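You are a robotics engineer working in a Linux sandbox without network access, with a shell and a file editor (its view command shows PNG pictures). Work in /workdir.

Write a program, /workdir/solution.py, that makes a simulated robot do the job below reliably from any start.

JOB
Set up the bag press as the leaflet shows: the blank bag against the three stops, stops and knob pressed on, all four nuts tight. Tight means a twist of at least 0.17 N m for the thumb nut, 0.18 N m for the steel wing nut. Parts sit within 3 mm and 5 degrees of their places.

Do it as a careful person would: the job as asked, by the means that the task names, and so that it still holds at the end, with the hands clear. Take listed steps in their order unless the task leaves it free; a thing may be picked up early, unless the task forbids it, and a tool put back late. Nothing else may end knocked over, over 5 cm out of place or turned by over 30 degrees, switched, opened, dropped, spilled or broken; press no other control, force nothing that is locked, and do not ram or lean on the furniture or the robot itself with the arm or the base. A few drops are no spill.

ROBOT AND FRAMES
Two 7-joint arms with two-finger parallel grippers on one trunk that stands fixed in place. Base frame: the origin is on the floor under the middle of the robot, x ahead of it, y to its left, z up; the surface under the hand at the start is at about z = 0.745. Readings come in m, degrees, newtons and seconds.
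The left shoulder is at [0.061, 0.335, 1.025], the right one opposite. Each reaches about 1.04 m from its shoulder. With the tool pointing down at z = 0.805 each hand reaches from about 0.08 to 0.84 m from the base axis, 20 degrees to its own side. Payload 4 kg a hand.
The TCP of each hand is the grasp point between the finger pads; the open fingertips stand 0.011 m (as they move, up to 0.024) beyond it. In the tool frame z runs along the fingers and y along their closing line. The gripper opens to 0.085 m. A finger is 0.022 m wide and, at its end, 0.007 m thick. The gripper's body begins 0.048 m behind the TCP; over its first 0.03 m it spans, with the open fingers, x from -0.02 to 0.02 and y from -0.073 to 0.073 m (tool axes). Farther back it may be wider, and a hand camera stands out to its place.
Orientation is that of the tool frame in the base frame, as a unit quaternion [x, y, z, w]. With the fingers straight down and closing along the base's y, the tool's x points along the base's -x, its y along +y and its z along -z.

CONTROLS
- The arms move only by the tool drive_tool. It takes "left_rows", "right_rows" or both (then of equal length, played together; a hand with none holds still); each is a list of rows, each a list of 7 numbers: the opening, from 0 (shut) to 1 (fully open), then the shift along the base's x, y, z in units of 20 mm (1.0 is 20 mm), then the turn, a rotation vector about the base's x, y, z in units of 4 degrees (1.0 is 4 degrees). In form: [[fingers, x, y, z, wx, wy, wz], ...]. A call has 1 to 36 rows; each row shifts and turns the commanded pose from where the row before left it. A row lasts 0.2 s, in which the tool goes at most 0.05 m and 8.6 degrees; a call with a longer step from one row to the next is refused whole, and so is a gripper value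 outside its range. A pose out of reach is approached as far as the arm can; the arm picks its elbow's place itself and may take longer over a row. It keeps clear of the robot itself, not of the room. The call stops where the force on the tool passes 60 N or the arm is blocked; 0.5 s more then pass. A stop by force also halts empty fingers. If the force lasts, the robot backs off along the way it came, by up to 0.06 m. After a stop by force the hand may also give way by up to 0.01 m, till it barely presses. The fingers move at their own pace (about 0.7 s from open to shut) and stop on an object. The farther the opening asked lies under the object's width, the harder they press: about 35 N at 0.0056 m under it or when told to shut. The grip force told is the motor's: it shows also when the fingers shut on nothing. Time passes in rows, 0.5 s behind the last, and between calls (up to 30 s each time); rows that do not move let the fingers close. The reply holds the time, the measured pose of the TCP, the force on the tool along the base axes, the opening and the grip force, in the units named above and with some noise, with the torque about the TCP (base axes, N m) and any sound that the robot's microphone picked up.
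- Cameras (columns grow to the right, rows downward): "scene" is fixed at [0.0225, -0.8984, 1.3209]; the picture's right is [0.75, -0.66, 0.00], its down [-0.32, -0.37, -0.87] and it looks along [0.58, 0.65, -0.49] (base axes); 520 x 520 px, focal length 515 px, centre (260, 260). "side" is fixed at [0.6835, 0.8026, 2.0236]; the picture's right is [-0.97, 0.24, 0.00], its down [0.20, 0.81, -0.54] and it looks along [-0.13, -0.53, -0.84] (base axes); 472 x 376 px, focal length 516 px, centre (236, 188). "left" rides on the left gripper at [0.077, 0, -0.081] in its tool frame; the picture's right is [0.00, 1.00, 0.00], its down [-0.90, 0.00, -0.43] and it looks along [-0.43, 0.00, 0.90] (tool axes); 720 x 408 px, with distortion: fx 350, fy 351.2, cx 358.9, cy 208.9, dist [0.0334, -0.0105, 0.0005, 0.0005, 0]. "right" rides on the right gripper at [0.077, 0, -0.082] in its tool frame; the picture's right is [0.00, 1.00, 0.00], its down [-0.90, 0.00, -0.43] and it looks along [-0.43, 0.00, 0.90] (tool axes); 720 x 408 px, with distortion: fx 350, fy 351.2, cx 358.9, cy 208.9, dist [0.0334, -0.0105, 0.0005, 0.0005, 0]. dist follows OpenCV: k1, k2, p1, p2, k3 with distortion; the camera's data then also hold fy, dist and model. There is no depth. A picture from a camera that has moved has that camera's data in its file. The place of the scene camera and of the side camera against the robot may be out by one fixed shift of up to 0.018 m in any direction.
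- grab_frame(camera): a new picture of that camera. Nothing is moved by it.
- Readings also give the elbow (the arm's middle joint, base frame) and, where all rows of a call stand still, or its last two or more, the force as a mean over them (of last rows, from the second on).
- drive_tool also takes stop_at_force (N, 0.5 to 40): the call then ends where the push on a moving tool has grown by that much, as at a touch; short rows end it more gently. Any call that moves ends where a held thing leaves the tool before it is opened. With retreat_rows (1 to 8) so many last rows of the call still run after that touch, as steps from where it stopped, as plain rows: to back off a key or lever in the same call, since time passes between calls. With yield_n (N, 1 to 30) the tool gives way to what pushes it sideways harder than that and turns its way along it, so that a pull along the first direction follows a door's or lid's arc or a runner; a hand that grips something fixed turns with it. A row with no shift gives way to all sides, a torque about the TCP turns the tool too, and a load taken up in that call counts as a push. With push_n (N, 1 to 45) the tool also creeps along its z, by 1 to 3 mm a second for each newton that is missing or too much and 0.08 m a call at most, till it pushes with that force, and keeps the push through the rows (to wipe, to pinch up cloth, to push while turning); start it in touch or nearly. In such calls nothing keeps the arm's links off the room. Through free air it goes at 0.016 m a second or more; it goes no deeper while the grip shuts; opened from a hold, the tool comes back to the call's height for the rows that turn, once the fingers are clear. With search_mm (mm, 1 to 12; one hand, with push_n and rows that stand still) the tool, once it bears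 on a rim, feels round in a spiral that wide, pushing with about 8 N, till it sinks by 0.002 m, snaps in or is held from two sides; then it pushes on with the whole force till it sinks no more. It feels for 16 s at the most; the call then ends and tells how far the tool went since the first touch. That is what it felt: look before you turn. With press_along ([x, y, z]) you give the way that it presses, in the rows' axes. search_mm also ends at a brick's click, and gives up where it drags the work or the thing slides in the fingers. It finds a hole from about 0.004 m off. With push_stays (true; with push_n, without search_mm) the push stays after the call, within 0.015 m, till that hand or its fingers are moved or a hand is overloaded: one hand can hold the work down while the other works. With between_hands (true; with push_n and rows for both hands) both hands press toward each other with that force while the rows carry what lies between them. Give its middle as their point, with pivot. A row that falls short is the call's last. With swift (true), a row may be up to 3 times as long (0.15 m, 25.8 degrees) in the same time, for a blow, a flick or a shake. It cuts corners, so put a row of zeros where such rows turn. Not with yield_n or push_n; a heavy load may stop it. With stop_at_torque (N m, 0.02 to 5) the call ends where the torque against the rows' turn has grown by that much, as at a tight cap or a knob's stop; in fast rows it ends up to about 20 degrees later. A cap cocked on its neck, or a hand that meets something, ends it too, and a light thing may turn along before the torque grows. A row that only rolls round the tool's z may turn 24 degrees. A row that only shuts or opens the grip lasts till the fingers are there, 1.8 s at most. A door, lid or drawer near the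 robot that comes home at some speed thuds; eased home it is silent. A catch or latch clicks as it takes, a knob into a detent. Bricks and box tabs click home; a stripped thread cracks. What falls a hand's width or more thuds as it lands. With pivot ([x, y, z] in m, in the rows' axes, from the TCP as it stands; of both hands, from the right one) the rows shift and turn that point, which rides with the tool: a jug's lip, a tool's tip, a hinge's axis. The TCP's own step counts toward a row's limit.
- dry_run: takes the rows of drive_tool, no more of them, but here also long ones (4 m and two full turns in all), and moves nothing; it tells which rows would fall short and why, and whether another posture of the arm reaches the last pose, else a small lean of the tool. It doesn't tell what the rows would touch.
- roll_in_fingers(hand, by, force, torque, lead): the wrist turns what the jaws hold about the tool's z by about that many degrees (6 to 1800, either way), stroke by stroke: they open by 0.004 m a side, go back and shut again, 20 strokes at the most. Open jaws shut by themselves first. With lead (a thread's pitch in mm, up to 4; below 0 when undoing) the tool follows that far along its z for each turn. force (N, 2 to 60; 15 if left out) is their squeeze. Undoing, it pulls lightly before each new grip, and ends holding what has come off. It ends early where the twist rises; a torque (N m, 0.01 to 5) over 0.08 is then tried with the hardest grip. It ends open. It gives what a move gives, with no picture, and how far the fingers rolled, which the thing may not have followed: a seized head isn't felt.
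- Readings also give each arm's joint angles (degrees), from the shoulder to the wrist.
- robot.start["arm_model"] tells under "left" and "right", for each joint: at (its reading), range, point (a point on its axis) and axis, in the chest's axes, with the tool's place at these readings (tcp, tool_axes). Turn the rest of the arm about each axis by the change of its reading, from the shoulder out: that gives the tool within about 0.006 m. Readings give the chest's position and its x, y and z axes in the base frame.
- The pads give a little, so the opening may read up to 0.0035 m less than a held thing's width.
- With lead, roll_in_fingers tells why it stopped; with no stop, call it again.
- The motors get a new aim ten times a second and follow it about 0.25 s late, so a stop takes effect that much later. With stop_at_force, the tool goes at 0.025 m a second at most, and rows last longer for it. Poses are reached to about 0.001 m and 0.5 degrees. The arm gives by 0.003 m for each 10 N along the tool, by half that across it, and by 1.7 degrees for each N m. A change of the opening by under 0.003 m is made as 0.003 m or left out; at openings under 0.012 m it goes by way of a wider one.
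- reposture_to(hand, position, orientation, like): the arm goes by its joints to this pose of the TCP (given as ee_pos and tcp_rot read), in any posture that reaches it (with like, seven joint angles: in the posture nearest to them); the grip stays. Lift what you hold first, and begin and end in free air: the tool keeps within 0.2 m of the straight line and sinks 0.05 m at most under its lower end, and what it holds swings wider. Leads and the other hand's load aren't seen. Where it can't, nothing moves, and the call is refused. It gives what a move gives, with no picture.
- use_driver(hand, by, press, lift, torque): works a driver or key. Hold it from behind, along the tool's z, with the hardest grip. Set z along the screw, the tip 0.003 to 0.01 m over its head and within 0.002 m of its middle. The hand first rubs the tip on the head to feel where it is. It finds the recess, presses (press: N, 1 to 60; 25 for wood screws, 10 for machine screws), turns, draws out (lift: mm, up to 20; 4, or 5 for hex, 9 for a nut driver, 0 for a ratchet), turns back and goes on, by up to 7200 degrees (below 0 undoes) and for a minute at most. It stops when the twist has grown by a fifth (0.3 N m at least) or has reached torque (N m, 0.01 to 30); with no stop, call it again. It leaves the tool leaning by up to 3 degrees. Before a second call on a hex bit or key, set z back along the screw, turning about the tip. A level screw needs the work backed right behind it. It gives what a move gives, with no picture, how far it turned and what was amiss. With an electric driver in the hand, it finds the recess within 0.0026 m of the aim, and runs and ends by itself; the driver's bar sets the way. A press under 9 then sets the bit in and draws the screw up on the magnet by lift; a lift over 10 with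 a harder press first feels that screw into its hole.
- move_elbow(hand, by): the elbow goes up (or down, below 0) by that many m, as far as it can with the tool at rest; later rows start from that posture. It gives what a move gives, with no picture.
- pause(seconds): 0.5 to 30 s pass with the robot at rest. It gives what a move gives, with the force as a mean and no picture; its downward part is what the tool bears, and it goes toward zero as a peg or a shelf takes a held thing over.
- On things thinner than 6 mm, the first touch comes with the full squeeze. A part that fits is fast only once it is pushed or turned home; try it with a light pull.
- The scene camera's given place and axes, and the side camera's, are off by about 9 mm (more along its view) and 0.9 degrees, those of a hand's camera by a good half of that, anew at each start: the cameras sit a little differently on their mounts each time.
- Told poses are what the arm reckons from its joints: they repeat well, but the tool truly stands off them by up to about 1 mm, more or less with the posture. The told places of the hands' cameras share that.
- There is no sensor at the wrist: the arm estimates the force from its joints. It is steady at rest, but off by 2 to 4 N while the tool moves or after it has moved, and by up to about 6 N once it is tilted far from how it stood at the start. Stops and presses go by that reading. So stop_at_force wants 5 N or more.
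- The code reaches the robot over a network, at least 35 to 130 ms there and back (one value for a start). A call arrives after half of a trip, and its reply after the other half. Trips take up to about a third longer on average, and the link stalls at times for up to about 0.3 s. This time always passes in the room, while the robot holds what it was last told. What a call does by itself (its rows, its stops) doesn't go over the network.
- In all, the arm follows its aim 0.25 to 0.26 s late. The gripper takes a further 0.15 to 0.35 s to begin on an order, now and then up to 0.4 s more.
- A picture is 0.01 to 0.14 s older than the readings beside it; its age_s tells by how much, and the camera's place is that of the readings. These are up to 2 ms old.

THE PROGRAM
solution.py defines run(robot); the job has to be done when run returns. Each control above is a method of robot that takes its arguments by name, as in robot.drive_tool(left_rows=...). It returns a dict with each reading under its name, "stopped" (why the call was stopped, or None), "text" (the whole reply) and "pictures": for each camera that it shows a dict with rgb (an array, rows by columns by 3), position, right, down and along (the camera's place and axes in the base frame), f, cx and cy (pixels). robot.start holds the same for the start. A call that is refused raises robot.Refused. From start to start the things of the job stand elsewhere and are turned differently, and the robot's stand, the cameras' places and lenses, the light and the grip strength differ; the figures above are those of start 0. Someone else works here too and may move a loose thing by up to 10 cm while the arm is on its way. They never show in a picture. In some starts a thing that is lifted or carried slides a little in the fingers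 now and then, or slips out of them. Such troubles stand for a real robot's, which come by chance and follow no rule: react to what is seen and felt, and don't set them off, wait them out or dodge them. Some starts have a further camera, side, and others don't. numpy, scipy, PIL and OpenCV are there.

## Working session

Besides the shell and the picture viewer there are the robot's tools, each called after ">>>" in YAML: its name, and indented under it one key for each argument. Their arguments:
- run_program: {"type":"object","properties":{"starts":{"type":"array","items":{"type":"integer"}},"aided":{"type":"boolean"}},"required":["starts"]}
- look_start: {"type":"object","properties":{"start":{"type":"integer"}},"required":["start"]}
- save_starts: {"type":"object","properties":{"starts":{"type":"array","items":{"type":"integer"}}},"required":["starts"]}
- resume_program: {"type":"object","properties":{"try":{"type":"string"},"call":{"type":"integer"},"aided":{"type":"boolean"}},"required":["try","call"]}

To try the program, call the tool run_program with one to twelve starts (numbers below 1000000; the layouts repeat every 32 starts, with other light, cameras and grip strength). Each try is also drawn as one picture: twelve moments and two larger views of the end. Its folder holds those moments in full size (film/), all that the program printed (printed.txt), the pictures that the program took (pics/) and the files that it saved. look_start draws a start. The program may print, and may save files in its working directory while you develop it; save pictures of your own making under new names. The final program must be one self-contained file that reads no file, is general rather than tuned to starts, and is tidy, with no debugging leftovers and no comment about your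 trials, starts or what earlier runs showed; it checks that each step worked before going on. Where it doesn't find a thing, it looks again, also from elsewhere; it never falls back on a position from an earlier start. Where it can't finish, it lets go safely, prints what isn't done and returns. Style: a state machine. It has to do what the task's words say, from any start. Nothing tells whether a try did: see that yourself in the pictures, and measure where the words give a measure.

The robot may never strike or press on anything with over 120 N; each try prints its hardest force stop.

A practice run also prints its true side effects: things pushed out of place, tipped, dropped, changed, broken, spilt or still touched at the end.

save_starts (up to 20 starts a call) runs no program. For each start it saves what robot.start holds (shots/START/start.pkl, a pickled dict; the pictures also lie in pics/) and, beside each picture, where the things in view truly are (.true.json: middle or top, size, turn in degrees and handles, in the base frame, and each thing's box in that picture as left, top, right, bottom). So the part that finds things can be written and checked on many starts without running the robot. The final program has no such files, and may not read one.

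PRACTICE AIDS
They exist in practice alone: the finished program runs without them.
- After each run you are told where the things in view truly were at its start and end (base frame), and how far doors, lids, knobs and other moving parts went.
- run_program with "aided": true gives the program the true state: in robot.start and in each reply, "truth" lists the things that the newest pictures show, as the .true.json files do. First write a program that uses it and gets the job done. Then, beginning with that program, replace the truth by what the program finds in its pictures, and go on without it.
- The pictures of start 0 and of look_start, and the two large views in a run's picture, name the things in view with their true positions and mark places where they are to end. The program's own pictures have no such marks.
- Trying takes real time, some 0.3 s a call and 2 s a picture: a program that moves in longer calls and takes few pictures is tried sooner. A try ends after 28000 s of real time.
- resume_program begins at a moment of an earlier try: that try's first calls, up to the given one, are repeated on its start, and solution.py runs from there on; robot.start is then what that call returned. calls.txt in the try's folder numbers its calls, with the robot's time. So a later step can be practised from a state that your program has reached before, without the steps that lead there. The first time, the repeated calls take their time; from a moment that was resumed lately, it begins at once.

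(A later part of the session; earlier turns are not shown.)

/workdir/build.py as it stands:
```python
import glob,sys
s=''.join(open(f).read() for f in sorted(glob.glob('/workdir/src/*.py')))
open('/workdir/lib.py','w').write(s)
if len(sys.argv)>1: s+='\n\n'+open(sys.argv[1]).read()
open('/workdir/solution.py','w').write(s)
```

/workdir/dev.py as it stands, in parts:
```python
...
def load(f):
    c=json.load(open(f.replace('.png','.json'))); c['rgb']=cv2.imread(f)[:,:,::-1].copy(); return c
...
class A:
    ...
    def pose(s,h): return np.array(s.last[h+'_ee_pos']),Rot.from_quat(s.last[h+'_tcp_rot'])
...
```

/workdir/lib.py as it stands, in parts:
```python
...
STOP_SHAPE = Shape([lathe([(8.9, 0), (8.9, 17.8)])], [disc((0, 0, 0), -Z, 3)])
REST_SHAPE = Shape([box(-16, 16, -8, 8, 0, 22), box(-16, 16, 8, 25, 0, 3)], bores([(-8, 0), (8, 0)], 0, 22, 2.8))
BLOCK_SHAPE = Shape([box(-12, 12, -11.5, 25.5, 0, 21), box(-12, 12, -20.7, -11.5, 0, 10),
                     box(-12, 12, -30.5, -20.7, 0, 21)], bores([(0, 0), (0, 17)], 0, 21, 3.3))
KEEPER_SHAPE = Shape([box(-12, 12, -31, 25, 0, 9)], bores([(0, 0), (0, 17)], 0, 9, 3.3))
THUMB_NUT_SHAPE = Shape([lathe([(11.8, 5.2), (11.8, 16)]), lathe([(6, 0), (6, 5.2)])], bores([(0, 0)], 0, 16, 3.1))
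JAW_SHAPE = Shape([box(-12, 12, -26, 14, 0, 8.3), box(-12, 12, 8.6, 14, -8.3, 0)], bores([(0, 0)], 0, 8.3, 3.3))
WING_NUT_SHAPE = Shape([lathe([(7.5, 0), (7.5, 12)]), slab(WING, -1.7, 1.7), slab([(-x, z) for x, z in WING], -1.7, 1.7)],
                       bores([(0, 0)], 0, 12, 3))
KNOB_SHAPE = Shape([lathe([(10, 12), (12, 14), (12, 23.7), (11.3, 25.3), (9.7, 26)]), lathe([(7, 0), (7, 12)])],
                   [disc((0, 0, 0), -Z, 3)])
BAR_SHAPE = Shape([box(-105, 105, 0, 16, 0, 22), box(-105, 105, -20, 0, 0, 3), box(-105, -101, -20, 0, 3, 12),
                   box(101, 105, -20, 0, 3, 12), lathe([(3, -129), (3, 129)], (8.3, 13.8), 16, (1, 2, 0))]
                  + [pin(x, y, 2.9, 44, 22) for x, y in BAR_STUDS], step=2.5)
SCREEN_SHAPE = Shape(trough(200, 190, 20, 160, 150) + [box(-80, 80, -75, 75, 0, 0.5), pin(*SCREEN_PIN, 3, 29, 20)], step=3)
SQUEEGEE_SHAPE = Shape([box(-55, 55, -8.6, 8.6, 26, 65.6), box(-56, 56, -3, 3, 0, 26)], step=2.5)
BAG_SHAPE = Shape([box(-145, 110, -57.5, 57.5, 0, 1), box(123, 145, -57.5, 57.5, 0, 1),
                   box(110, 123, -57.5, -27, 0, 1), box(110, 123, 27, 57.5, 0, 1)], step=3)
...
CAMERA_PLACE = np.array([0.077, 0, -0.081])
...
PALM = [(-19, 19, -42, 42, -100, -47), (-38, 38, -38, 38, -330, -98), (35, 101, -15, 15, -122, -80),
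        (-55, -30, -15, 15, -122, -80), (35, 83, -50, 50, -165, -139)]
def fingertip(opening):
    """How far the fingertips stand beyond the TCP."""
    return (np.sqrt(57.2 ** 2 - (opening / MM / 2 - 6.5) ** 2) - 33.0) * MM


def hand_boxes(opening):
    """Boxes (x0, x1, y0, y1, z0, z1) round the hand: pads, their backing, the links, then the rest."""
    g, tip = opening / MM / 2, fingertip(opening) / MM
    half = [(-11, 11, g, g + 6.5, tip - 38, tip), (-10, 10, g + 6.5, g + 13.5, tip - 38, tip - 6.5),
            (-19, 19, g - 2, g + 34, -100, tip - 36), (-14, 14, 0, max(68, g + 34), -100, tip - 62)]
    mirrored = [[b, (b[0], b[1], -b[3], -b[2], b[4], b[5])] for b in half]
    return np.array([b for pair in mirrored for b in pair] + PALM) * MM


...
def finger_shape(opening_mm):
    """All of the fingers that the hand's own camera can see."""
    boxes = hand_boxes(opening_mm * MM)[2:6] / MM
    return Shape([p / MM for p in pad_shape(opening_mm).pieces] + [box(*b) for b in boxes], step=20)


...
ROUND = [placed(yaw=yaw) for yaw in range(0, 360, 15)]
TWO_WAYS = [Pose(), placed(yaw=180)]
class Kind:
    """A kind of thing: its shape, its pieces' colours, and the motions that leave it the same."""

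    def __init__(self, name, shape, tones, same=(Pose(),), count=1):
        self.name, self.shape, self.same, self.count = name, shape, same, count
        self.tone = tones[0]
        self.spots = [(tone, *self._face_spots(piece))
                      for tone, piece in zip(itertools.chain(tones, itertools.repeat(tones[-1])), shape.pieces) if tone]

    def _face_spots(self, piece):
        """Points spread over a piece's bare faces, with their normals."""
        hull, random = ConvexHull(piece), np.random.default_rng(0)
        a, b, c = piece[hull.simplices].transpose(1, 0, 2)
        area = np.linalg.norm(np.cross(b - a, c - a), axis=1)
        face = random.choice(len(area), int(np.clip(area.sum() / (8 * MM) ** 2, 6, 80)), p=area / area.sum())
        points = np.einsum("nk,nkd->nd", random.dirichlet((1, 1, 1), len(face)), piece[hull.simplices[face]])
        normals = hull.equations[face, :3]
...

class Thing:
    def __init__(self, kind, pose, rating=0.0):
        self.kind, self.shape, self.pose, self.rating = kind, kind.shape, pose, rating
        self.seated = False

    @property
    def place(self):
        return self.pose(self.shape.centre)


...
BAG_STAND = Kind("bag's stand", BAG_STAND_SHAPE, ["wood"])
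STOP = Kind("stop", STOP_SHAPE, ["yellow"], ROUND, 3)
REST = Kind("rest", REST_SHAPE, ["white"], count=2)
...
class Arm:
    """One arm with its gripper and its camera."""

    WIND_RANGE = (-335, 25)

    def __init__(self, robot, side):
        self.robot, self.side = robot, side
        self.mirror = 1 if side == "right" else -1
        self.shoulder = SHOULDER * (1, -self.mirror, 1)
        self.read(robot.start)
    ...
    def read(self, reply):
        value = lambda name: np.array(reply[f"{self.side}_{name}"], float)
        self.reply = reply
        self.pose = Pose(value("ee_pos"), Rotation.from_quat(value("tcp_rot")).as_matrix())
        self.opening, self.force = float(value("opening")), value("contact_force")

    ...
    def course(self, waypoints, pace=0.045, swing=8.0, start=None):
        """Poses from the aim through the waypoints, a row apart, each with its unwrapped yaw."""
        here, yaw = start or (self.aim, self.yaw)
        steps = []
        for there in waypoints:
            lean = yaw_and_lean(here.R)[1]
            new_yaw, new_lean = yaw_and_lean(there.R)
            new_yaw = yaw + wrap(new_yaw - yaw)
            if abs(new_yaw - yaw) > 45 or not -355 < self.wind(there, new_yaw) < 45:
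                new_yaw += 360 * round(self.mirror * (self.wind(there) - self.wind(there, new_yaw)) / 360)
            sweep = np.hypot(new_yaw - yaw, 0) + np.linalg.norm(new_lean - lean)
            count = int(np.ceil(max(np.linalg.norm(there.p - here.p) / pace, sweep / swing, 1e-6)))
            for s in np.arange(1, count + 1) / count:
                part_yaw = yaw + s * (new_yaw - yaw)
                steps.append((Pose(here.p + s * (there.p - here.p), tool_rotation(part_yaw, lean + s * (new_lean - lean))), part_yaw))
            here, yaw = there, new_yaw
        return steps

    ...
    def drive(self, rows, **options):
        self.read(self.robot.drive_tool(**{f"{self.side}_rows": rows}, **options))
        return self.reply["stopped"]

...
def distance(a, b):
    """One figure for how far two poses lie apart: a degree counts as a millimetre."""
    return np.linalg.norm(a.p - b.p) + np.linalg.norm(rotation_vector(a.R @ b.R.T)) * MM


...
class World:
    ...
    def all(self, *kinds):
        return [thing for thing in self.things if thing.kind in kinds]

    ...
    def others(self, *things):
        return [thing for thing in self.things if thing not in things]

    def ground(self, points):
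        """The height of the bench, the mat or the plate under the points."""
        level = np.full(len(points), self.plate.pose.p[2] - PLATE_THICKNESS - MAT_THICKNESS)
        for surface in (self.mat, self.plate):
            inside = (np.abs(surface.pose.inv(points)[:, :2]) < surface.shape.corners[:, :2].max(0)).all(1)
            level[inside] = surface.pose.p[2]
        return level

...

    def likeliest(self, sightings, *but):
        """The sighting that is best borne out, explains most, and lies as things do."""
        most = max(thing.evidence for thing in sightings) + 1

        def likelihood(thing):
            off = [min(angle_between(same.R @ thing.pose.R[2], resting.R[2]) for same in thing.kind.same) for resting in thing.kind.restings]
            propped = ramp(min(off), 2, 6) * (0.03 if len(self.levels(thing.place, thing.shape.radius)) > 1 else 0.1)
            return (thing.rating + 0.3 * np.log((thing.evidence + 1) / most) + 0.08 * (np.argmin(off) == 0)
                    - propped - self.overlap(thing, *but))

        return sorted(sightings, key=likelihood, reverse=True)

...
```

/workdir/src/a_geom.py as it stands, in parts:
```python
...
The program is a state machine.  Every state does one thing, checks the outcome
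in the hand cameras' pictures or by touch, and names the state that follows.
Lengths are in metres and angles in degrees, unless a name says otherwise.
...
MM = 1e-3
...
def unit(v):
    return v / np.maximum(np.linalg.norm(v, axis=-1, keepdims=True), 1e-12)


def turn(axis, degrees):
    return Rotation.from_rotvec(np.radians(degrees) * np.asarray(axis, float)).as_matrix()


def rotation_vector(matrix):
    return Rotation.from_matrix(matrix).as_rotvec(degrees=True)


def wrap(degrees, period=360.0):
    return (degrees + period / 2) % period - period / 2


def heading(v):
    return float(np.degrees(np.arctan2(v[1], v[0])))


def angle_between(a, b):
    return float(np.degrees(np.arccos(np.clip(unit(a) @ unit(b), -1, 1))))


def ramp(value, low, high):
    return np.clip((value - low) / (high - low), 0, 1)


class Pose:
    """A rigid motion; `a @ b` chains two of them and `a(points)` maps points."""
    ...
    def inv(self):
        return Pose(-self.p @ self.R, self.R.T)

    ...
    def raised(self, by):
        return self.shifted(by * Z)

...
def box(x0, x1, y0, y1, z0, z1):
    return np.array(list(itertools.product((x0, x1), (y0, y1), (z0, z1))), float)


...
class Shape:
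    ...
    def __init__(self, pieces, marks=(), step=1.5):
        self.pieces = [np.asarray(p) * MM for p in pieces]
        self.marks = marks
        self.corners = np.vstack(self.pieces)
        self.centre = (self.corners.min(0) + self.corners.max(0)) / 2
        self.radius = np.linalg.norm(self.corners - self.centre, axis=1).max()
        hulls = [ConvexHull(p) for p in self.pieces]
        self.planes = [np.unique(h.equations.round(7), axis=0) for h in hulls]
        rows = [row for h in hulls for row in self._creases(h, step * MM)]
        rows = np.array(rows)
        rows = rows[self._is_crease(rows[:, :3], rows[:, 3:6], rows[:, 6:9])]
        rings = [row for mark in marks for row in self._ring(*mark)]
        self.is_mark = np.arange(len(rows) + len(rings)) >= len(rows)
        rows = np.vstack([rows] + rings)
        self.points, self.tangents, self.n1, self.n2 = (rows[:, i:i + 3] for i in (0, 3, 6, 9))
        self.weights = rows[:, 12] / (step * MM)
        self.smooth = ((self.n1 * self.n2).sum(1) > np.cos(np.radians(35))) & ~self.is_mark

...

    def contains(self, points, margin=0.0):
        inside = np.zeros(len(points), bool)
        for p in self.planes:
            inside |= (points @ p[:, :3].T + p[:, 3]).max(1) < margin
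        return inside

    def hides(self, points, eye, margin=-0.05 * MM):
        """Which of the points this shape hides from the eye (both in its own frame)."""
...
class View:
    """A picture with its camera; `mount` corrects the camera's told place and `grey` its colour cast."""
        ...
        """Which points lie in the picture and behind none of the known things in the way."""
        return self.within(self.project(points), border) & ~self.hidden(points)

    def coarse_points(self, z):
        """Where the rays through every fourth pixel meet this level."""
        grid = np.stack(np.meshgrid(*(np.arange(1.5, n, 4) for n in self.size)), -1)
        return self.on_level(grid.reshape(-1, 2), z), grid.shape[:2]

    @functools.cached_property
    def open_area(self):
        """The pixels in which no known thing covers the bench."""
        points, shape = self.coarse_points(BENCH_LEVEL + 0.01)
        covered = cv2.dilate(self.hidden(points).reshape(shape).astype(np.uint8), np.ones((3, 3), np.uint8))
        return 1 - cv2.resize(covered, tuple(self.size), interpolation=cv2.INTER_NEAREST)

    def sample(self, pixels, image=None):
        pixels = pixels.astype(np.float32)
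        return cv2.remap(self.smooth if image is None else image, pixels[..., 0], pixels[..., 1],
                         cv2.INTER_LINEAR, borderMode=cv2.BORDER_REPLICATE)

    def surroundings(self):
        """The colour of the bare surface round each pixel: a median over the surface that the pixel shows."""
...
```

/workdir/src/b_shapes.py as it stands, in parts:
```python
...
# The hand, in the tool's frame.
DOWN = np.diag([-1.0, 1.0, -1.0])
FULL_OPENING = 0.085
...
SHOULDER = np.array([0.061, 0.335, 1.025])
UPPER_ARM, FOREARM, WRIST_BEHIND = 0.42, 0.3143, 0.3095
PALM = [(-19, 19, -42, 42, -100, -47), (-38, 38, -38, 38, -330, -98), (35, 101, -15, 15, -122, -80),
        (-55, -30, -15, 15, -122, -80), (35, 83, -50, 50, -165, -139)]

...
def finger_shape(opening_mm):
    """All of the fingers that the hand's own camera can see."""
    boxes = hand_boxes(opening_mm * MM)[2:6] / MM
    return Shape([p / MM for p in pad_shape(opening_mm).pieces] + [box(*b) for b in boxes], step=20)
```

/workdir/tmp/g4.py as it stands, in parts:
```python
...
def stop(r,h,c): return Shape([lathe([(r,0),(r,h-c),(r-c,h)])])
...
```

View /workdir/tmp/a.png

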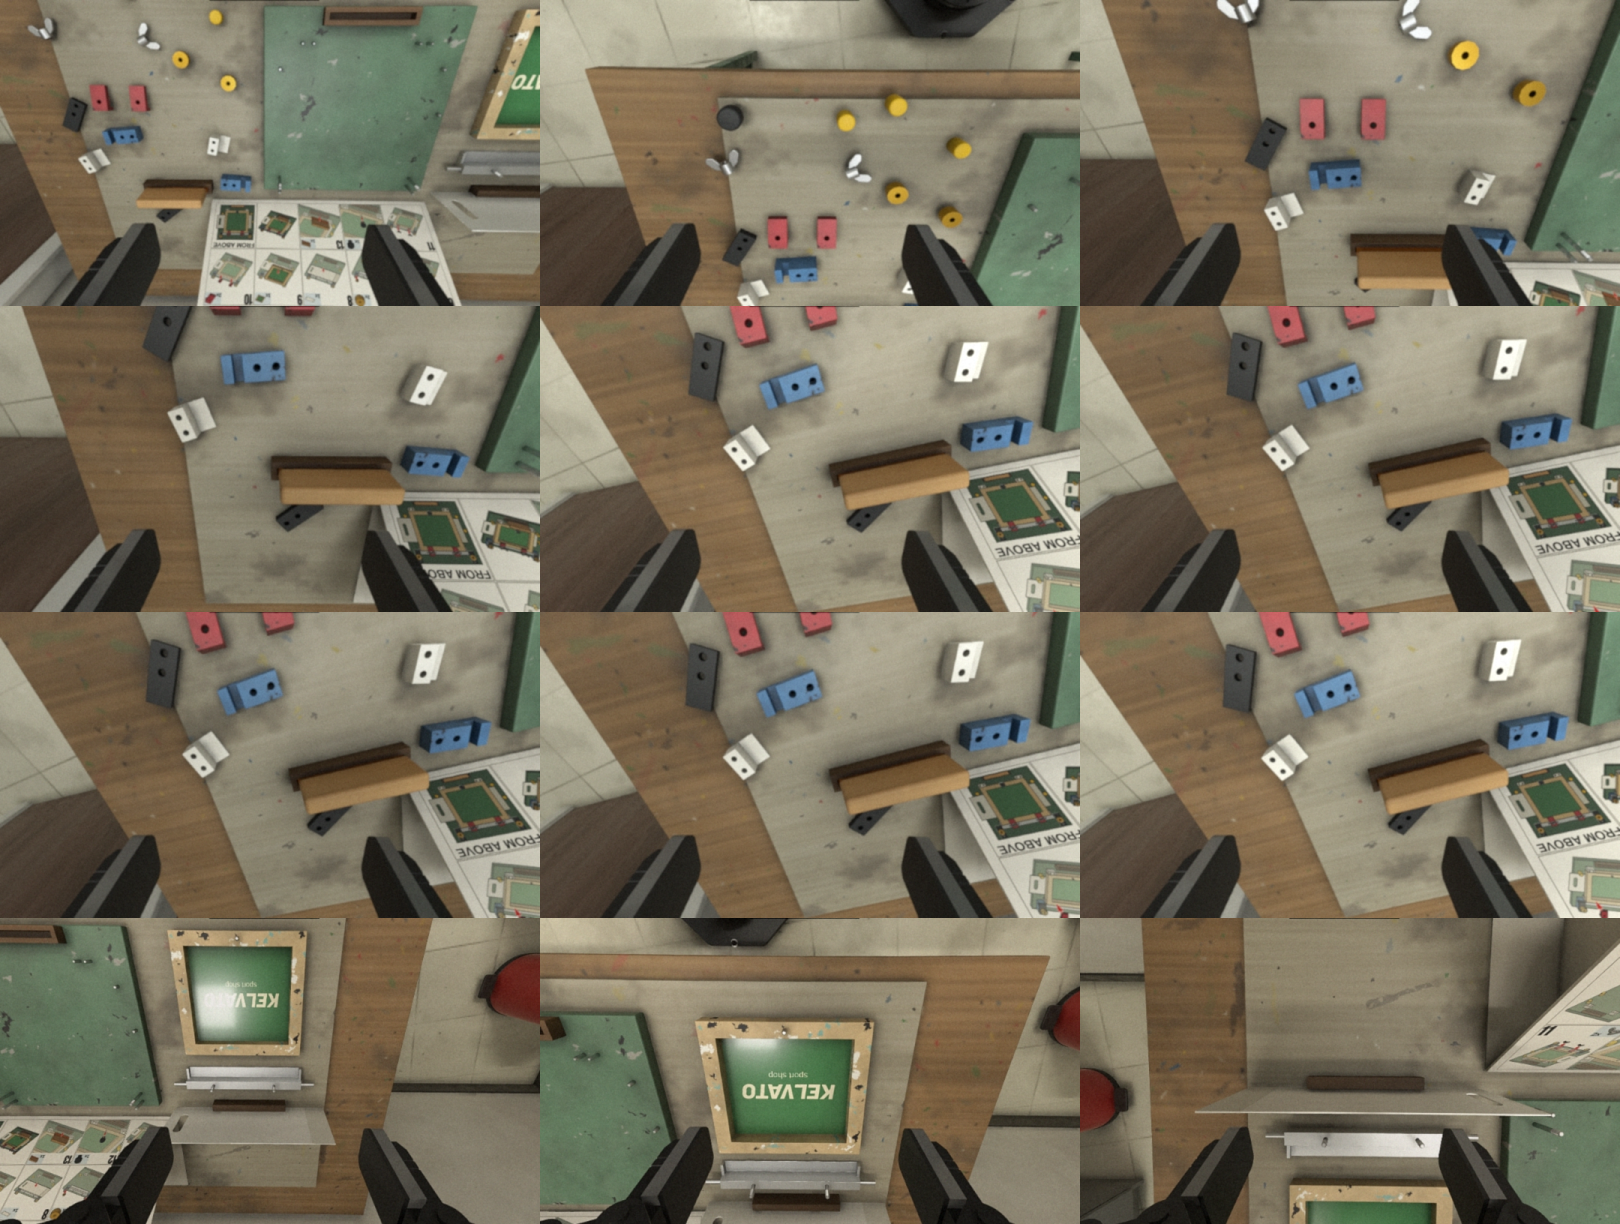

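```bash
cd /workdir && python3 - <<'E'
import re
s=open('src/b_shapes.py').read()
s=s.replace("DOWN = np.diag([-1.0, 1.0, -1.0])","DOWN = np.diag([1.0, -1.0, -1.0])")
s=s.replace("(-55, -30, -15, 15, -122, -80), (35, 83, -50, 50, -165, -139)]","(-55, -30, -15, 15, -122, -80), (35, 83, -50, 50, -165, -139), (-55, 55, -55, 55, -365, -255)]")
open('src/b_shapes.py','w').write(s)
E
cat > src/c_arm.py <<'E'


# ---------------------------------------------------------------- the arms

def tool_rotation(yaw, lean=(0, 0, 0)):
    """The tool pointing down with its camera toward the yaw, then leant by a level rotation vector."""
    return Rotation.from_rotvec(lean, degrees=True).as_matrix() @ turn(Z, yaw) @ DOWN


def yaw_and_lean(R):
    lean = unit(np.cross(-Z, R[:, 2])) * angle_between(-Z, R[:, 2])
    return heading(Rotation.from_rotvec(lean, degrees=True).inv().apply(R[:, 0])), lean


def distance(a, b):
    """One figure for how far two poses lie apart: a degree counts as a millimetre."""
    return np.linalg.norm(a.p - b.p) + np.linalg.norm(rotation_vector(a.R @ b.R.T)) * MM


class Arm:
    """One arm with its gripper and its camera."""

    def __init__(self, robot, side):
        self.robot, self.side = robot, side
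        self.outward = -Y if side == "right" else Y
        self.shoulder = SHOULDER * (1, self.outward[1], 1)
        self.read(robot.start)
        self.aim, self.yaw = self.pose, yaw_and_lean(self.pose.R)[0]
        self.asked_opening = self.opening
        self.told_camera = self.pose.inv @ View(robot.start["pictures"][side]).told
        self.mount, self.grey = Pose(), np.ones(3)

    def read(self, reply):
        def value(name):
            return np.array(reply[f"{self.side}_{name}"], float)

        self.reply = reply
        self.pose = Pose(value("ee_pos"), Rotation.from_quat(value("tcp_rot")).as_matrix())
        self.opening, self.force = float(value("opening")), value("contact_force")

    def posture(self, p, R):
        """With the elbow upright: the wrist's distance from the shoulder, and its twist, bend and winding."""
        def signed(a, b, about):
            return np.degrees(np.arctan2((np.cross(a, b) * about).sum(-1), (a * b).sum(-1)))

        along = R[..., 2]
        reach = p - WRIST_BEHIND * along - self.shoulder
        span = np.linalg.norm(reach, axis=-1, keepdims=True)
        elbow_axis = unit(np.cross(Z, reach))
        cosine = np.clip((span ** 2 + FOREARM ** 2 - UPPER_ARM ** 2) / (2 * span * FOREARM), -1, 1)
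        forearm = (cosine * reach - np.sqrt(1 - cosine ** 2) * np.cross(reach, elbow_axis)) / span
        hinge = unit(np.cross(forearm, along))
        return span[..., 0], signed(elbow_axis, hinge, forearm), signed(forearm, along, hinge), signed(hinge, -R[..., 1], -along)

    def strain(self, p, R):
        """How awkward these poses are for the arm: 0 where it is at ease, infinite out of its reach."""
        span, twist, bend, wind = self.posture(p, R)
        strain = (ramp(span, 0.7, 0.726) + ramp(span, 0.3, 0.255) + 2 * ramp(bend, 22, 8) + ramp(bend, 100, 112)
                  + ramp(np.abs(twist), 60, 115) + 0.3 * ramp(np.abs(wind), 90, 155) + 2 * ramp(np.abs(wind), 155, 180))
        return np.where((span > 0.255) & (span < 0.726) & (bend < 112) & (np.abs(twist) < 115), strain, np.inf)

    def winding(self, pose, yaw):
        """How far the wrist is wound at this pose with this unwrapped yaw."""
        plain = yaw - heading(pose.p - WRIST_BEHIND * pose.R[:, 2] - self.shoulder)
        return plain + np.clip(wrap(self.posture(pose.p, pose.R)[3] - plain), -60, 60)

    def course(self, waypoints, pace=0.045, swing=8.0):
        """Poses from the aim through the waypoints, a row apart, each with its unwrapped yaw."""
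        here, yaw = self.aim, self.yaw
        steps = []
        for there in waypoints:
            lean = yaw_and_lean(here.R)[1]
            new_yaw, new_lean = yaw_and_lean(there.R)
            new_yaw = yaw + wrap(new_yaw - yaw)
            if np.linalg.norm(there.p - here.p) > 0.1 or abs(new_yaw - yaw) > 20:
                new_yaw -= 360 * round(self.winding(there, new_yaw) / 360)
            sweep = abs(new_yaw - yaw) + np.linalg.norm(new_lean - lean)
            count = int(np.ceil(max(np.linalg.norm(there.p - here.p) / pace, sweep / swing, 1e-6)))
            for s in np.arange(1, count + 1) / count:
                part_yaw = yaw + s * (new_yaw - yaw)
                steps.append((Pose(here.p + s * (there.p - here.p), tool_rotation(part_yaw, lean + s * (new_lean - lean))), part_yaw))
            here, yaw = there, new_yaw
        return steps

    def rows(self, poses):
        return [[float(np.clip(self.asked_opening / FULL_OPENING, 0, 1)), *((b.p - a.p) / 0.02).tolist(),
                 *(rotation_vector(b.R @ a.R.T) / 4).tolist()] for a, b in zip([self.aim] + poses, poses)]

    def drive(self, rows, **options):
        self.read(self.robot.drive_tool(**{f"{self.side}_rows": rows}, **options))
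        return self.reply["stopped"]

    def take_pose_as_aim(self):
        self.yaw += wrap(yaw_and_lean(self.pose.R)[0] - self.yaw)
        self.aim = self.pose

    def move(self, *waypoints, opening=None, pace=0.045, swing=8.0, **options):
        """Goes through the waypoints; tells whether it got there without a stop."""
        if opening is not None:
            self.asked_opening = opening
        steps = self.course(waypoints, pace, swing)
        for first in range(0, len(steps), 36):
            chunk = steps[first:first + 36]
            if self.drive(self.rows([pose for pose, _ in chunk]), **options):
                self.yaw = min(chunk, key=lambda s: distance(s[0], self.pose))[1]
                self.take_pose_as_aim()
                return False
            self.aim, self.yaw = chunk[-1]
        miss = distance(self.aim, self.pose)
        if miss > 4 * MM:
            self.take_pose_as_aim()
        return miss < 4 * MM

    def set_opening(self, opening):
        self.asked_opening = opening
        self.drive(self.rows([self.aim]))

    def unwind(self):
        """From free air, goes by its joints to an easy posture high over the bench."""
        home = Pose(self.shoulder + (0.36, 0, 0.09), DOWN)
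        self.read(self.robot.reposture_to(hand=self.side, position=home.p.tolist(), like=[0, 15, 0, 85, 0, 80, 0],
                                          orientation=Rotation.from_matrix(home.R).as_quat().tolist()))
        self.aim, self.yaw = home, 0.0

    def picture(self):
        return self.robot.grab_frame(camera=self.side)["pictures"][self.side]

    def view(self, picture, opening=None):
        view = View(picture, self.mount, self.grey)
        view.hand = view.told @ self.told_camera.inv
        view.blockers = [(finger_shape(round((opening or self.opening) / MM)), view.hand, 0.6 * MM)]
        return view

    def look(self):
        return self.view(self.picture())
E
cat > exp/arm1.py <<'E'
def run(robot):
    R,L=Arm(robot,'right'),Arm(robot,'left')
    def st(a,tag,ok=None):
        print(tag,ok,np.round(a.pose.p,3),a.reply[a.side+'_joint angles'],np.round(a.posture(a.pose.p,a.pose.R),2),'t',a.reply['t'])
    for a in (R,L):
        st(a,'start'); a.unwind(); st(a,'home'); print(a.reply['text'][:200])
    a=R
    for p,yaw,lean in [((.45,-.5,.95),0,(0,0,0)),((.45,-.5,.95),120,(0,0,0)),((.55,-.1,.95),-120,(0,0,0)),((.28,-.35,.85),0,(0,0,0)),((.26,-.35,.85),40,(0,15,0)),((.26,-.35,.85),140,(0,15,0)),((.5,-.3,.9),170,(0,0,0)),
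                       ((.5,-.3,.9),90,(65,0,0)),((.5,-.3,.9),-90,(-65,0,0)),((.5,-.3,.9),0,(0,-45,0)),((.6,-.3,.9),0,(0,-65,0)),((.5,-.3,.9),0,(0,0,0))]:
        ok=a.move(Pose(p,tool_rotation(yaw,lean))); st(a,f'{yaw} {lean}',ok)
E
python3 build.py exp/arm1.py
```

```text
(no output)
```

>>> run_program:
  starts: [59]

```text
start 59: the program ran to its end; ended at 65 s after 15 calls; force stops 0; side effects: none; picture: runs/010_start59/film.png
truly, at the start (base frame, m): screen rest middle [0.543, -0.533, 0.765], turned 19.0 degrees; screen rest middle [0.509, -0.307, 0.765], turned -13.0 degrees; hinge block middle [0.492, -0.471, 0.764], turned 5.0 degrees; hinge block middle [0.587, -0.28, 0.764], turned 175.0 degrees; hinge bar middle [0.538, 0.232, 0.776], turned -90.0 degrees; hinge keeper middle [0.459, -0.547, 0.758], turned 59.0 degrees; hinge keeper middle [0.66, -0.419, 0.758], turned -139.0 degrees; flat paper bag middle [0.604, 0.24, 0.815], turned -90.0 degrees; small printing screen middle [0.395, 0.232, 0.768], turned -90.0 degrees; clamp jaw middle [0.429, -0.432, 0.759], turned -90.0 degrees; clamp jaw middle [0.429, -0.494, 0.759], turned -90.0 degrees; small squeegee middle [0.597, -0.39, 0.789], turned -90.0 degrees; register stop middle [0.31, -0.295, 0.763], turned -90.0 degrees; register stop middle [0.264, -0.369, 0.763], turned -143.0 degrees; register stop middle [0.28, -0.418, 0.763], turned -175.0 degrees; thumb nut middle [0.401, -0.283, 0.762], turned 161.0 degrees
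truly, at the end (base frame, m): screen rest middle [0.543, -0.533, 0.765], turned 19.0 degrees; screen rest middle [0.509, -0.307, 0.765], turned -13.0 degrees; hinge block middle [0.492, -0.471, 0.764], turned 5.0 degrees; hinge block middle [0.587, -0.28, 0.764], turned 175.0 degrees; hinge bar middle [0.538, 0.232, 0.776], turned -90.0 degrees; hinge keeper middle [0.459, -0.547, 0.758], turned 59.0 degrees; hinge keeper middle [0.66, -0.419, 0.758], turned -139.0 degrees; flat paper bag middle [0.604, 0.24, 0.815], turned -90.0 degrees; small printing screen middle [0.395, 0.232, 0.768], turned -90.0 degrees; clamp jaw middle [0.429, -0.432, 0.759], turned -90.0 degrees; clamp jaw middle [0.429, -0.494, 0.759], turned -90.0 degrees; small squeegee middle [0.597, -0.39, 0.789], turned -90.0 degrees; register stop middle [0.31, -0.295, 0.763], turned -90.0 degrees; register stop middle [0.264, -0.369, 0.763], turned -143.0 degrees; register stop middle [0.28, -0.418, 0.763], turned -175.0 degrees; thumb nut middle [0.401, -0.283, 0.762], turned 161.0 degrees
start None [ 0.428 -0.416  1.059] [33.1, 13.4, 58.6, 94.8, -11.6, 78.3, -152.8] [ 5.1000e-01 -9.0000e-02  7.6780e+01 -1.6757e+02] t 0.0
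home None [ 0.42  -0.335  1.115] [-5.9, 6.5, -5.8, 86.9, 0.8, 86.5, 0.0] [ 0.54 -0.23 86.44 -0.31] t 8.4
t: 8.4
left_ee_pos: [0.3753, 0.0254, 1.035]
left_tcp_rot: [0.0, 1.0, 0.0, 0.0]
left_contact_force: [0.7, -0.3, -0.3]
left_ft_torque: [0.07, 0.13, 0.09]
left_opening: 0.0851
left_gripper_force: 0.1
lef
start None [0.375 0.025 1.035] [26.0, 20.7, -25.6, 85.3, 9.0, 76.0, 127.7] [   0.54   -0.     75.68 -135.43] t 0.0
home None [0.421 0.335 1.115] [-3.9, 6.4, -3.2, 86.9, 0.3, 86.5, 0.7] [ 0.54 -0.   86.54 -0.1 ] t 15.6
t: 15.6
left_ee_pos: [0.421, 0.3349, 1.1154]
left_tcp_rot: [1.0, -0.001, 0.002, 0.0]
left_contact_force: [-0.6, 0.8, 0.3]
left_ft_torque: [-0.04, -0.13, 0.0]
left_opening: 0.0851
left_gripper_force: 0
0 (0, 0, 0) True [ 0.45  -0.499  0.951] [-24.0, 21.3, -0.6, 98.6, 0.4, 60.1, 23.3] [ 0.48 -0.12 59.97 22.75] t 18.1
120 (0, 0, 0) True [ 0.45 -0.5   0.95] [-43.1, 24.0, -27.3, 98.1, 12.4, 60.9, 131.6] [ 4.8000e-01 -1.3000e-01  5.9860e+01  1.4274e+02] t 22.4
-120 (0, 0, 0) True [ 0.549 -0.101  0.95 ] [37.9, 36.5, 23.1, 75.0, -14.0, 71.5, -134.5] [   0.59   -0.26   70.54 -145.98] t 29.1
0 (0, 0, 0) True [ 0.278 -0.352  0.85 ] [-13.2, 10.6, -8.0, 142.3, 3.0, 27.1, 2.8] [ 0.26  0.27 27.23  5.01] t 32.6
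40 (0, 15, 0) True [ 0.259 -0.352  0.85 ] [-17.5, 19.0, -16.1, 133.1, 8.4, 44.0, 35.0] [ 0.31 -1.56 43.64 42.11] t 34.6
140 (0, 15, 0) True [ 0.259 -0.352  0.85 ] [-37.9, 24.1, -42.6, 132.5, 21.0, 46.7, 119.3] [  0.3   -1.54  43.43 142.25] t 37.8
170 (0, 0, 0) True [ 0.499 -0.3    0.898] [-27.5, 36.2, -48.4, 99.1, 30.7, 59.2, 138.4] [  0.48   0.21  52.93 165.87] t 39.5
90 (65, 0, 0) True [ 0.498 -0.302  0.9  ] [-58.5, 64.6, -51.5, 93.1, -16.5, 63.3, 119.0] [  0.5   52.29  84.29 150.31] t 43.9
-90 (-65, 0, 0) True [ 0.498 -0.301  0.9  ] [58.1, 59.4, 41.0, 88.7, 23.2, 73.9, -126.8] [   0.54  -47.42   90.25 -149.  ] t 52.9
0 (0, -45, 0) True [ 0.498 -0.301  0.899] [-30.9, 29.0, -50.6, 144.4, 137.8, 41.6, -140.6] [   0.24 -167.24   30.19 -175.46] t 60.1
0 (0, -65, 0) True [ 0.599 -0.302  0.899] [-25.0, 50.9, -43.4, 140.8, 161.6, 74.2, -147.1] [   0.26 -173.28   66.78  179.51] t 61.5
0 (0, 0, 0) True [ 0.499 -0.302  0.899] [-34.1, 42.3, -62.2, 99.3, 41.2, 64.5, -41.0] [ 0.48  0.14 52.53 -4.21] t 64.8
```

```bash
cd /workdir
python3 - <<'E'
s=open('src/b_shapes.py').read()
a=s.index('def hand_boxes'); b=s.index('@functools.cache\ndef pad_shape')
s=s[:a]+'''def hand_boxes(opening, least=None):
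    """Boxes (x0, x1, y0, y1, z0, z1) round the hand as it shuts from this opening to the least: fingers first."""
    least = opening if least is None else least
    f, g, tip = least / MM / 2, opening / MM / 2, fingertip(least) / MM
    half = [(-7.5, 7.5, f, g + 6.5, tip - 38, tip), (-11, 11, f, g + 6.5, tip - 38, tip - 2),
            (-10, 10, g + 6.5, g + 13.5, tip - 38, tip - 6.5), (-19, 19, f - 2, g + 34, -100, tip - 36),
            (-14, 14, 0, max(68, g + 34), -100, tip - 62)]
    mirrored = [[b, (b[0], b[1], -b[3], -b[2], b[4], b[5])] for b in half]
    return np.array([b for pair in mirrored for b in pair] + PALM) * MM


def box_corners(boxes):
    return boxes[:, list(itertools.product((0, 1), (2, 3), (4, 5)))].reshape(-1, 3)


def box_gaps(points, boxes):
    """How far each point lies outside the nearest box."""
    points = points[..., None, :]
    outside = np.maximum(np.maximum(boxes[:, 0::2] - points, points - boxes[:, 1::2]), 0)
    return np.sqrt((outside * outside).sum(-1).min(-1))


'''+s[b:]
s=s.replace("boxes = hand_boxes(opening_mm * MM)[2:6] / MM","boxes = hand_boxes(opening_mm * MM)[4:8] / MM")
open('src/b_shapes.py','w').write(s)

s=open('src/a_geom.py').read()
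s=s.replace('''    def contains(self, points, margin=0.0):
        inside = np.zeros(len(points), bool)
        for p in self.planes:
            inside |= (points @ p[:, :3].T + p[:, 3]).max(1) < margin
        return inside
''','''    def gaps(self, points):
        """About how far the points lie outside; below zero inside."""
        return np.min([(points @ p[:, :3].T + p[:, 3]).max(1) for p in self.planes], 0)

    def contains(self, points, margin=0.0):
        return self.gaps(points) < margin
''')
s=s.replace('''        self.radius = np.linalg.norm(self.corners - self.centre, axis=1).max()
''','''        self.radius = np.linalg.norm(self.corners - self.centre, axis=1).max()
        self.boxes = np.array([np.c_[p.min(0), p.max(0)].ravel() for p in self.pieces])
''')
open('src/a_geom.py','w').write(s)

s=open('src/b_things.py').read()
s=s.replace('''    """A kind of thing: its shape, its pieces' colours, and the motions that leave it the same."""

    def __init__(self, name, shape, tones, same=(Pose(),), count=1):
        self.name, self.shape, self.same, self.count = name, shape, same, count
''','''    """A kind of thing: its shape, its pieces' colours, and the motions that leave it the same.

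    A pinch is a way to grip it: the middle between the pads, the closing line, the width (mm) and a cost.
    """

    def __init__(self, name, shape, tones, pinches=(), same=(Pose(),), count=1):
        self.name, self.shape, self.pinches, self.same, self.count = name, shape, pinches, same, count
''')
s=s.replace('''class Thing:''','''class Grasps:
    """All poses of the tool, in a thing's frame, at which the fingers shut on one of its pinches."""

    def __init__(self, kind):
        found = []
        for middle, axis, width, cost in kind.pinches:
            across = Z if axis[2] == 0 else Y
            for side, angle, depth in itertools.product((1, -1), range(0, 360, 5), (0, 2.5, 5, 8, 11)):
                along = turn(axis, angle) @ -across
                R = np.c_[np.cross(side * axis, along), side * axis, along]
                p = np.array(middle) * MM + (depth * MM - fingertip(width * MM)) * along
                if box_gaps((kind.shape.points[::2] - p) @ R, hand_boxes((width + 4) * MM)).min() > 1.2 * MM:
                    found.append((p, R, width * MM, cost + 1.2 * ((depth - 9) / 9) ** 2))
        self.p, self.R, self.width, self.cost = map(np.array, zip(*found))

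    def __getitem__(self, index):
        return Pose(self.p[index], self.R[index])

    def at(self, poses):
        """The tool's places and rotations, by grasp and by pose of the thing."""
        p, R = np.array([pose.p for pose in poses]), np.array([pose.R for pose in poses])
        return p + np.einsum("sij,gj->gsi", R, self.p), R @ self.R[:, None]


class Thing:''')
s=s.replace('''    @functools.cached_property
    def leanings(self):''','''    @functools.cached_property
    def grasps(self):
        return Grasps(self)

    @functools.cached_property
    def leanings(self):''')
a=s.index('STOP = Kind(')
s=s[:a]+'''STOP = Kind("stop", STOP_SHAPE, ["yellow"], [((0, 0, 10), X, 17.8, 0)], ROUND, 3)
REST = Kind("rest", REST_SHAPE, ["white"], [((0, 0, 13), X, 32, 0), ((0, 0, 13), Y, 16, 0.2), ((0, 0, 11), Z, 22, 0.5)], count=2)
BLOCK = Kind("hinge block", BLOCK_SHAPE, ["blue"],
             [((0, 6, 12), X, 24, 0), ((0, -2.5, 12), Y, 56, 0.6), ((0, 7, 10.5), Z, 21, 0.5)], count=2)
BAR = Kind("hinge bar", BAR_SHAPE, ["plain"], [((0, 8, 14), Y, 16, 0), ((0, 8, 11), Z, 22, 0.5)])
KEEPER = Kind("keeper", KEEPER_SHAPE, ["black"],
              [((0, 7, 4.5), X, 24, 0), ((0, -12, 4.5), X, 24, 0.5), ((0, -3, 4.5), Y, 56, 0.6), ((0, -3, 4.5), Z, 9, 0.5)],
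              [Pose(), Pose((0, 0, 9 * MM), turn(Y, 180))], 2)
THUMB_NUT = Kind("thumb nut", THUMB_NUT_SHAPE, ["yellow"], [((0, 0, 10.6), X, 23.4, 0)], ROUND, 2)
BAG = Kind("bag", BAG_SHAPE, ["plain"], [((0, 47, 0.5), Z, 1, 0)])
SCREEN = Kind("screen", SCREEN_SHAPE, ["wood"] * 4 + ["green", None],
              [((-90, 0, 12), X, 20, 0), ((90, 0, 12), X, 20, 0), ((0, 85, 12), Y, 20, 0.3)])
JAW = Kind("jaw", JAW_SHAPE, ["red"], [((0, -2, 4.2), X, 24, 0), ((0, -6, 4.2), Y, 40, 0.6), ((0, -10, 4.2), Z, 8.3, 0.5)], count=2)
WING_NUT = Kind("wing nut", WING_NUT_SHAPE, ["steel"], [((0, 0, 8), Y, 15, 0), ((0, 0, 17), X, 39.4, 1)], TWO_WAYS, 2)
KNOB = Kind("knob", KNOB_SHAPE, ["black"], [((0, 0, 19), X, 24, 0)], ROUND)
SQUEEGEE = Kind("squeegee", SQUEEGEE_SHAPE, ["wood", "orange"],
                [((0, 0, 55), Y, 17.2, 0), ((40, 0, 50), Y, 17.2, 0.7), ((25, 0, 32.8), Z, 65.6, 0.5)], TWO_WAYS)
SMALL_KINDS = [STOP, REST, BLOCK, KEEPER, THUMB_NUT, JAW, WING_NUT, KNOB]
'''
open('src/b_things.py','w').write(s)

s=open('src/f_world.py').read()
s=s.replace('''    def likeliest(self''','''    def clearance(self, boxes, pose, *but, enough=0.02):
        """How far these boxes stay from the ground and from all things but these."""
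        corners, back = pose(box_corners(boxes)), pose.inv
        gap = min(enough, (corners[:, 2] - self.ground(corners)).min())
        things = [self.plate] + self.others(*but)
        roughly = box_gaps(back([thing.place for thing in things]), boxes) - [thing.shape.radius for thing in things]
        for thing in itertools.compress(things, roughly < gap):
            gap = min(gap, box_gaps((back @ thing.pose)(thing.shape.points), boxes).min(), thing.shape.gaps(thing.pose.inv(corners)).min())
        return gap

    def likeliest(self''')
open('src/f_world.py','w').write(s)
E
cat > src/g_plan.py <<'E'


# ---------------------------------------------------------------- planning ways and looks

SIGHT = np.array([-np.sin(np.radians(19)), 0, np.cos(np.radians(19))])


def route(world, arm, goal, load=None):
    """Waypoints from the arm's aim to the goal that keep the hand and its load clear of everything, or None."""
    hand = hand_boxes(max(arm.opening, arm.asked_opening), min(arm.opening, arm.asked_opening))

    def clearance(pose):
        if load is None:
            return world.clearance(hand, pose)
        return min(world.clearance(hand, pose, load), world.clearance(load.shape.boxes, pose @ load.in_hand, load))

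    def above(pose, z, back):
        p = np.r_[pose.p[:2] + back * unit(arm.shoulder + 0.3 * X - pose.p)[:2], max(z, pose.p[2])]
        return Pose(p, pose.R)

    start = arm.aim
    ends = [(end.p, clearance(end)) for end in (start, goal)]
    ways = [[goal]] + [[above(start, z, back), above(goal, z, back), goal]
                       for z in (0.87, 0.91, 0.96, 1.02, 1.08) for back in (0, 0.06, 0.15)]
    for way in ways:
        poses = [pose for pose, _ in arm.course(way, 0.015, 6)]
        spans = arm.posture(np.array([pose.p for pose in poses]), np.array([pose.R for pose in poses]))[0]
        if 0.25 < spans.min() and spans.max() < 0.73 and all(
                clearance(pose) >= min(0.018, *(gap - MM + 0.2 * np.linalg.norm(pose.p - p) for p, gap in ends)) for pose in poses):
            return way
    return None


def viewpoint(world, arm, target, span, yaw=None, *but):
    """A pose of the tool from which its camera sees the target from about this far, with about this yaw, or None."""
    options = []
    for new_yaw, tip, more in itertools.product(range(-180, 180, 15), (-10, 0, 10, 20), (0, 0.04, 0.1)):
        for away in (0, 12, 24, 36):
            outward = np.cross(unit((target - arm.shoulder) * (1, 1, 0)), Z)
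            R = turn(outward, away) @ turn(Z, new_yaw) @ turn(Y, -tip) @ DOWN
            turned = abs(wrap(new_yaw - (arm.yaw if yaw is None else yaw))) / (150 if yaw is None else 20)
            options.append((target - R @ (CAMERA_PLACE + (span + more) * SIGHT), R, turned + abs(tip) / 30 + away / 15 + more / 0.04))
    p, R, cost = map(np.array, zip(*options))
    cost += arm.strain(p, R)
    around = target + box(-12, 12, -12, 12, 0, 5) * MM
    for i in np.argsort(cost)[:min(400, np.isfinite(cost).sum())]:
        pose = Pose(p[i], R[i])
        if world.clearance(hand_boxes(FULL_OPENING), pose, enough=0.03) >= 0.025 and not any(
                thing.shape.hides(thing.pose.inv(around), thing.pose.inv(pose(CAMERA_PLACE))).any()
                for thing in world.others(*but) if thing.shape.radius > 0.05 and thing.shape.gaps(thing.pose.inv([target]))[0] > 0.02):
            return pose
    return None


# ---------------------------------------------------------------- planning grasps

PLAY = 5 * MM
HOVER = 0.05


def footing(kind, pose, level, easy_lean):
    """By grasp and by the thing's symmetry: what the tool's lean costs; infinite where the hand would meet this level."""
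    grasps = kind.grasps
    p, R = grasps.at([pose @ same for same in kind.same])
    lean = np.degrees(np.arccos(np.clip(-R[..., 2, 2], -1, 1)))
    cost = np.where((lean < 2.6 * easy_lean) & (np.abs(R[..., 2, 1]) < 0.5), (lean / easy_lean) ** 2, np.inf)
    for width in np.unique(grasps.width):
        chosen = np.isfinite(cost) & (grasps.width == width)[:, None]
        heights = p[chosen][:, 2:] + R[chosen][:, 2] @ box_corners(hand_boxes(width + 2 * PLAY, width)).T - level
        cost[chosen] += np.where((heights[:, :48].min(1) > 1.4 * MM) & (heights[:, 48:].min(1) > 8 * MM), 0, np.inf)
    return cost


class End:
    """One end of a transfer: what each grasp costs an arm with the thing at this pose."""

    def __init__(self, world, arm, thing, pose, cost, rise=HOVER):
        self.world, self.thing, self.rise = world, thing, rise
        self.poses = [pose @ same for same in thing.kind.same]
        self.cost, self.checked = cost.copy(), np.zeros(cost.shape, bool)
        rows, columns = np.nonzero(np.isfinite(cost))
        rotations = np.array([pose.R for pose in self.poses])[columns]
        p = np.array([pose.p for pose in self.poses])[columns] + np.einsum("nij,nj->ni", rotations, thing.kind.grasps.p[rows])
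        R = rotations @ thing.kind.grasps.R[rows]
        self.cost[rows, columns] += np.maximum(arm.strain(p, R), arm.strain(p + rise * Z, R))

    def best(self, grasp):
        return self.poses[self.cost[grasp].argmin()]

    def check(self, grasp):
        """Charges the grasp for how near the hand comes to other things; tells whether that was known already."""
        column, grasps = self.cost[grasp].argmin(), self.thing.kind.grasps
        if self.checked[grasp, column]:
            return True
        tool, width = self.poses[column] @ grasps[grasp], grasps.width[grasp]
        boxes = hand_boxes(width + 2 * PLAY, width)
        gap = min(self.world.clearance(boxes[:6], tool, self.thing), self.world.clearance(boxes[6:], tool, self.thing) - 5 * MM)
        if gap > MM:
            gap = min(gap, self.world.clearance(boxes, tool.raised(0.012), self.thing), self.world.clearance(boxes, tool.raised(0.03), self.thing))
        self.cost[grasp, column] += ramp(gap, 4 * MM, MM) if gap > MM else np.inf
        self.checked[grasp, column] = True
        return False


class Transfer:
    """How an arm takes a thing from one pose to another."""

    def __init__(self, arm, kind, grasp, start, goal, cost):
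        self.arm, self.start, self.goal, self.cost = arm, start, goal, cost
        self.grasp, self.width = kind.grasps[grasp], kind.grasps.width[grasp]
        self.final = False


def cheapest_transfer(arm, start, goal):
    kind = start.thing.kind
    for _ in range(1500):
        total = kind.grasps.cost + start.cost.min(1) + goal.cost.min(1)
        grasp = total.argmin()
        if np.isinf(total[grasp]):
            return None
        if start.check(grasp) and goal.check(grasp):
            return Transfer(arm, kind, grasp, start.best(grasp), goal.best(grasp), total[grasp])
    return None
E
python3 build.py && cat > tmp/t.py <<'E'
from lib import *
import time
for k in SMALL_KINDS+[BAR,SCREEN,SQUEEGEE,BAG]:
    t=time.time(); g=k.grasps; t1=time.time()-t
    print(k.name,len(g.p),round(t1,2),[(np.round(w.R[2],2).tolist(),int(np.isfinite(footing(k,w,0,30)).sum())) for w in k.restings] if k not in (BAG,SCREEN) else '')
E
./py tmp/t.py
```

```text
stop 720 0.13 [([0.0, 0.0, 1.0], 2640), ([1.0, 0.0, 0.0], 232), ([-0.0, 0.0, -1.0], 1776)]
rest 1694 0.34 [([0.0, 0.0, 1.0], 328), ([1.0, 0.0, 0.0], 304), ([0.0, 1.0, 0.0], 148), ([-1.0, 0.0, 0.0], 304), ([-0.0, -0.75, -0.67], 150), ([-0.0, 0.0, -1.0], 122)]
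hinge block 1754 0.4 [([0.0, 0.0, 1.0], 291), ([1.0, 0.0, 0.0], 285), ([0.0, 1.0, 0.0], 536), ([-0.0, -1.0, 0.0], 76), ([-1.0, 0.0, 0.0], 285), ([-0.0, 0.0, -1.0], 183)]
keeper 2348 0.43 [([0.0, 0.0, 1.0], 120), ([1.0, 0.0, 0.0], 596), ([0.0, 1.0, 0.0], 980), ([-0.0, -1.0, 0.0], 964)]
thumb nut 720 0.13 [([0.0, 0.0, 1.0], 2976), ([0.67, 0.0, 0.74], 662), ([1.0, 0.0, 0.0], 448), ([-0.0, 0.0, -1.0], 864)]
jaw 1880 0.3 [([0.0, 0.23, 0.97], 105), ([1.0, 0.0, 0.0], 261), ([0.0, 1.0, 0.0], 238), ([-0.0, -1.0, 0.0], 452), ([-1.0, 0.0, 0.0], 261), ([-0.0, 0.0, -1.0], 40)]
wing nut 1440 0.25 [([0.0, 0.0, 1.0], 600), ([0.77, 0.0, 0.63], 256), ([0.75, 0.2, 0.63], 124), ([-0.75, 0.2, 0.63], 124), ([0.26, 0.97, 0.0], 0), ([0.26, -0.97, 0.0], 0), ([0.0, 1.0, 0.0], 132), ([0.0, 0.89, -0.46], 48), ([0.88, 0.0, -0.48], 474), ([-0.0, 0.0, -1.0], 492)]
knob 720 0.2 [([0.0, 0.0, 1.0], 5568), ([0.94, 0.0, 0.33], 600), ([1.0, 0.0, 0.0], 460), ([-0.0, 0.0, -1.0], 1392)]
hinge bar 518 0.67 [([0.0, 0.0, 1.0], 158), ([0.0, 1.0, 0.0], 178), ([-0.0, -1.0, 0.0], 30), ([0.0, 0.77, -0.64], 0)]
screen 978 0.81 
squeegee 1066 0.43 [([0.0, 0.0, 1.0], 730), ([0.0, 1.0, 0.0], 163), ([1.0, 0.0, -0.03], 665), ([-0.0, 0.0, -1.0], 268)]
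bag 158 0.17 
```

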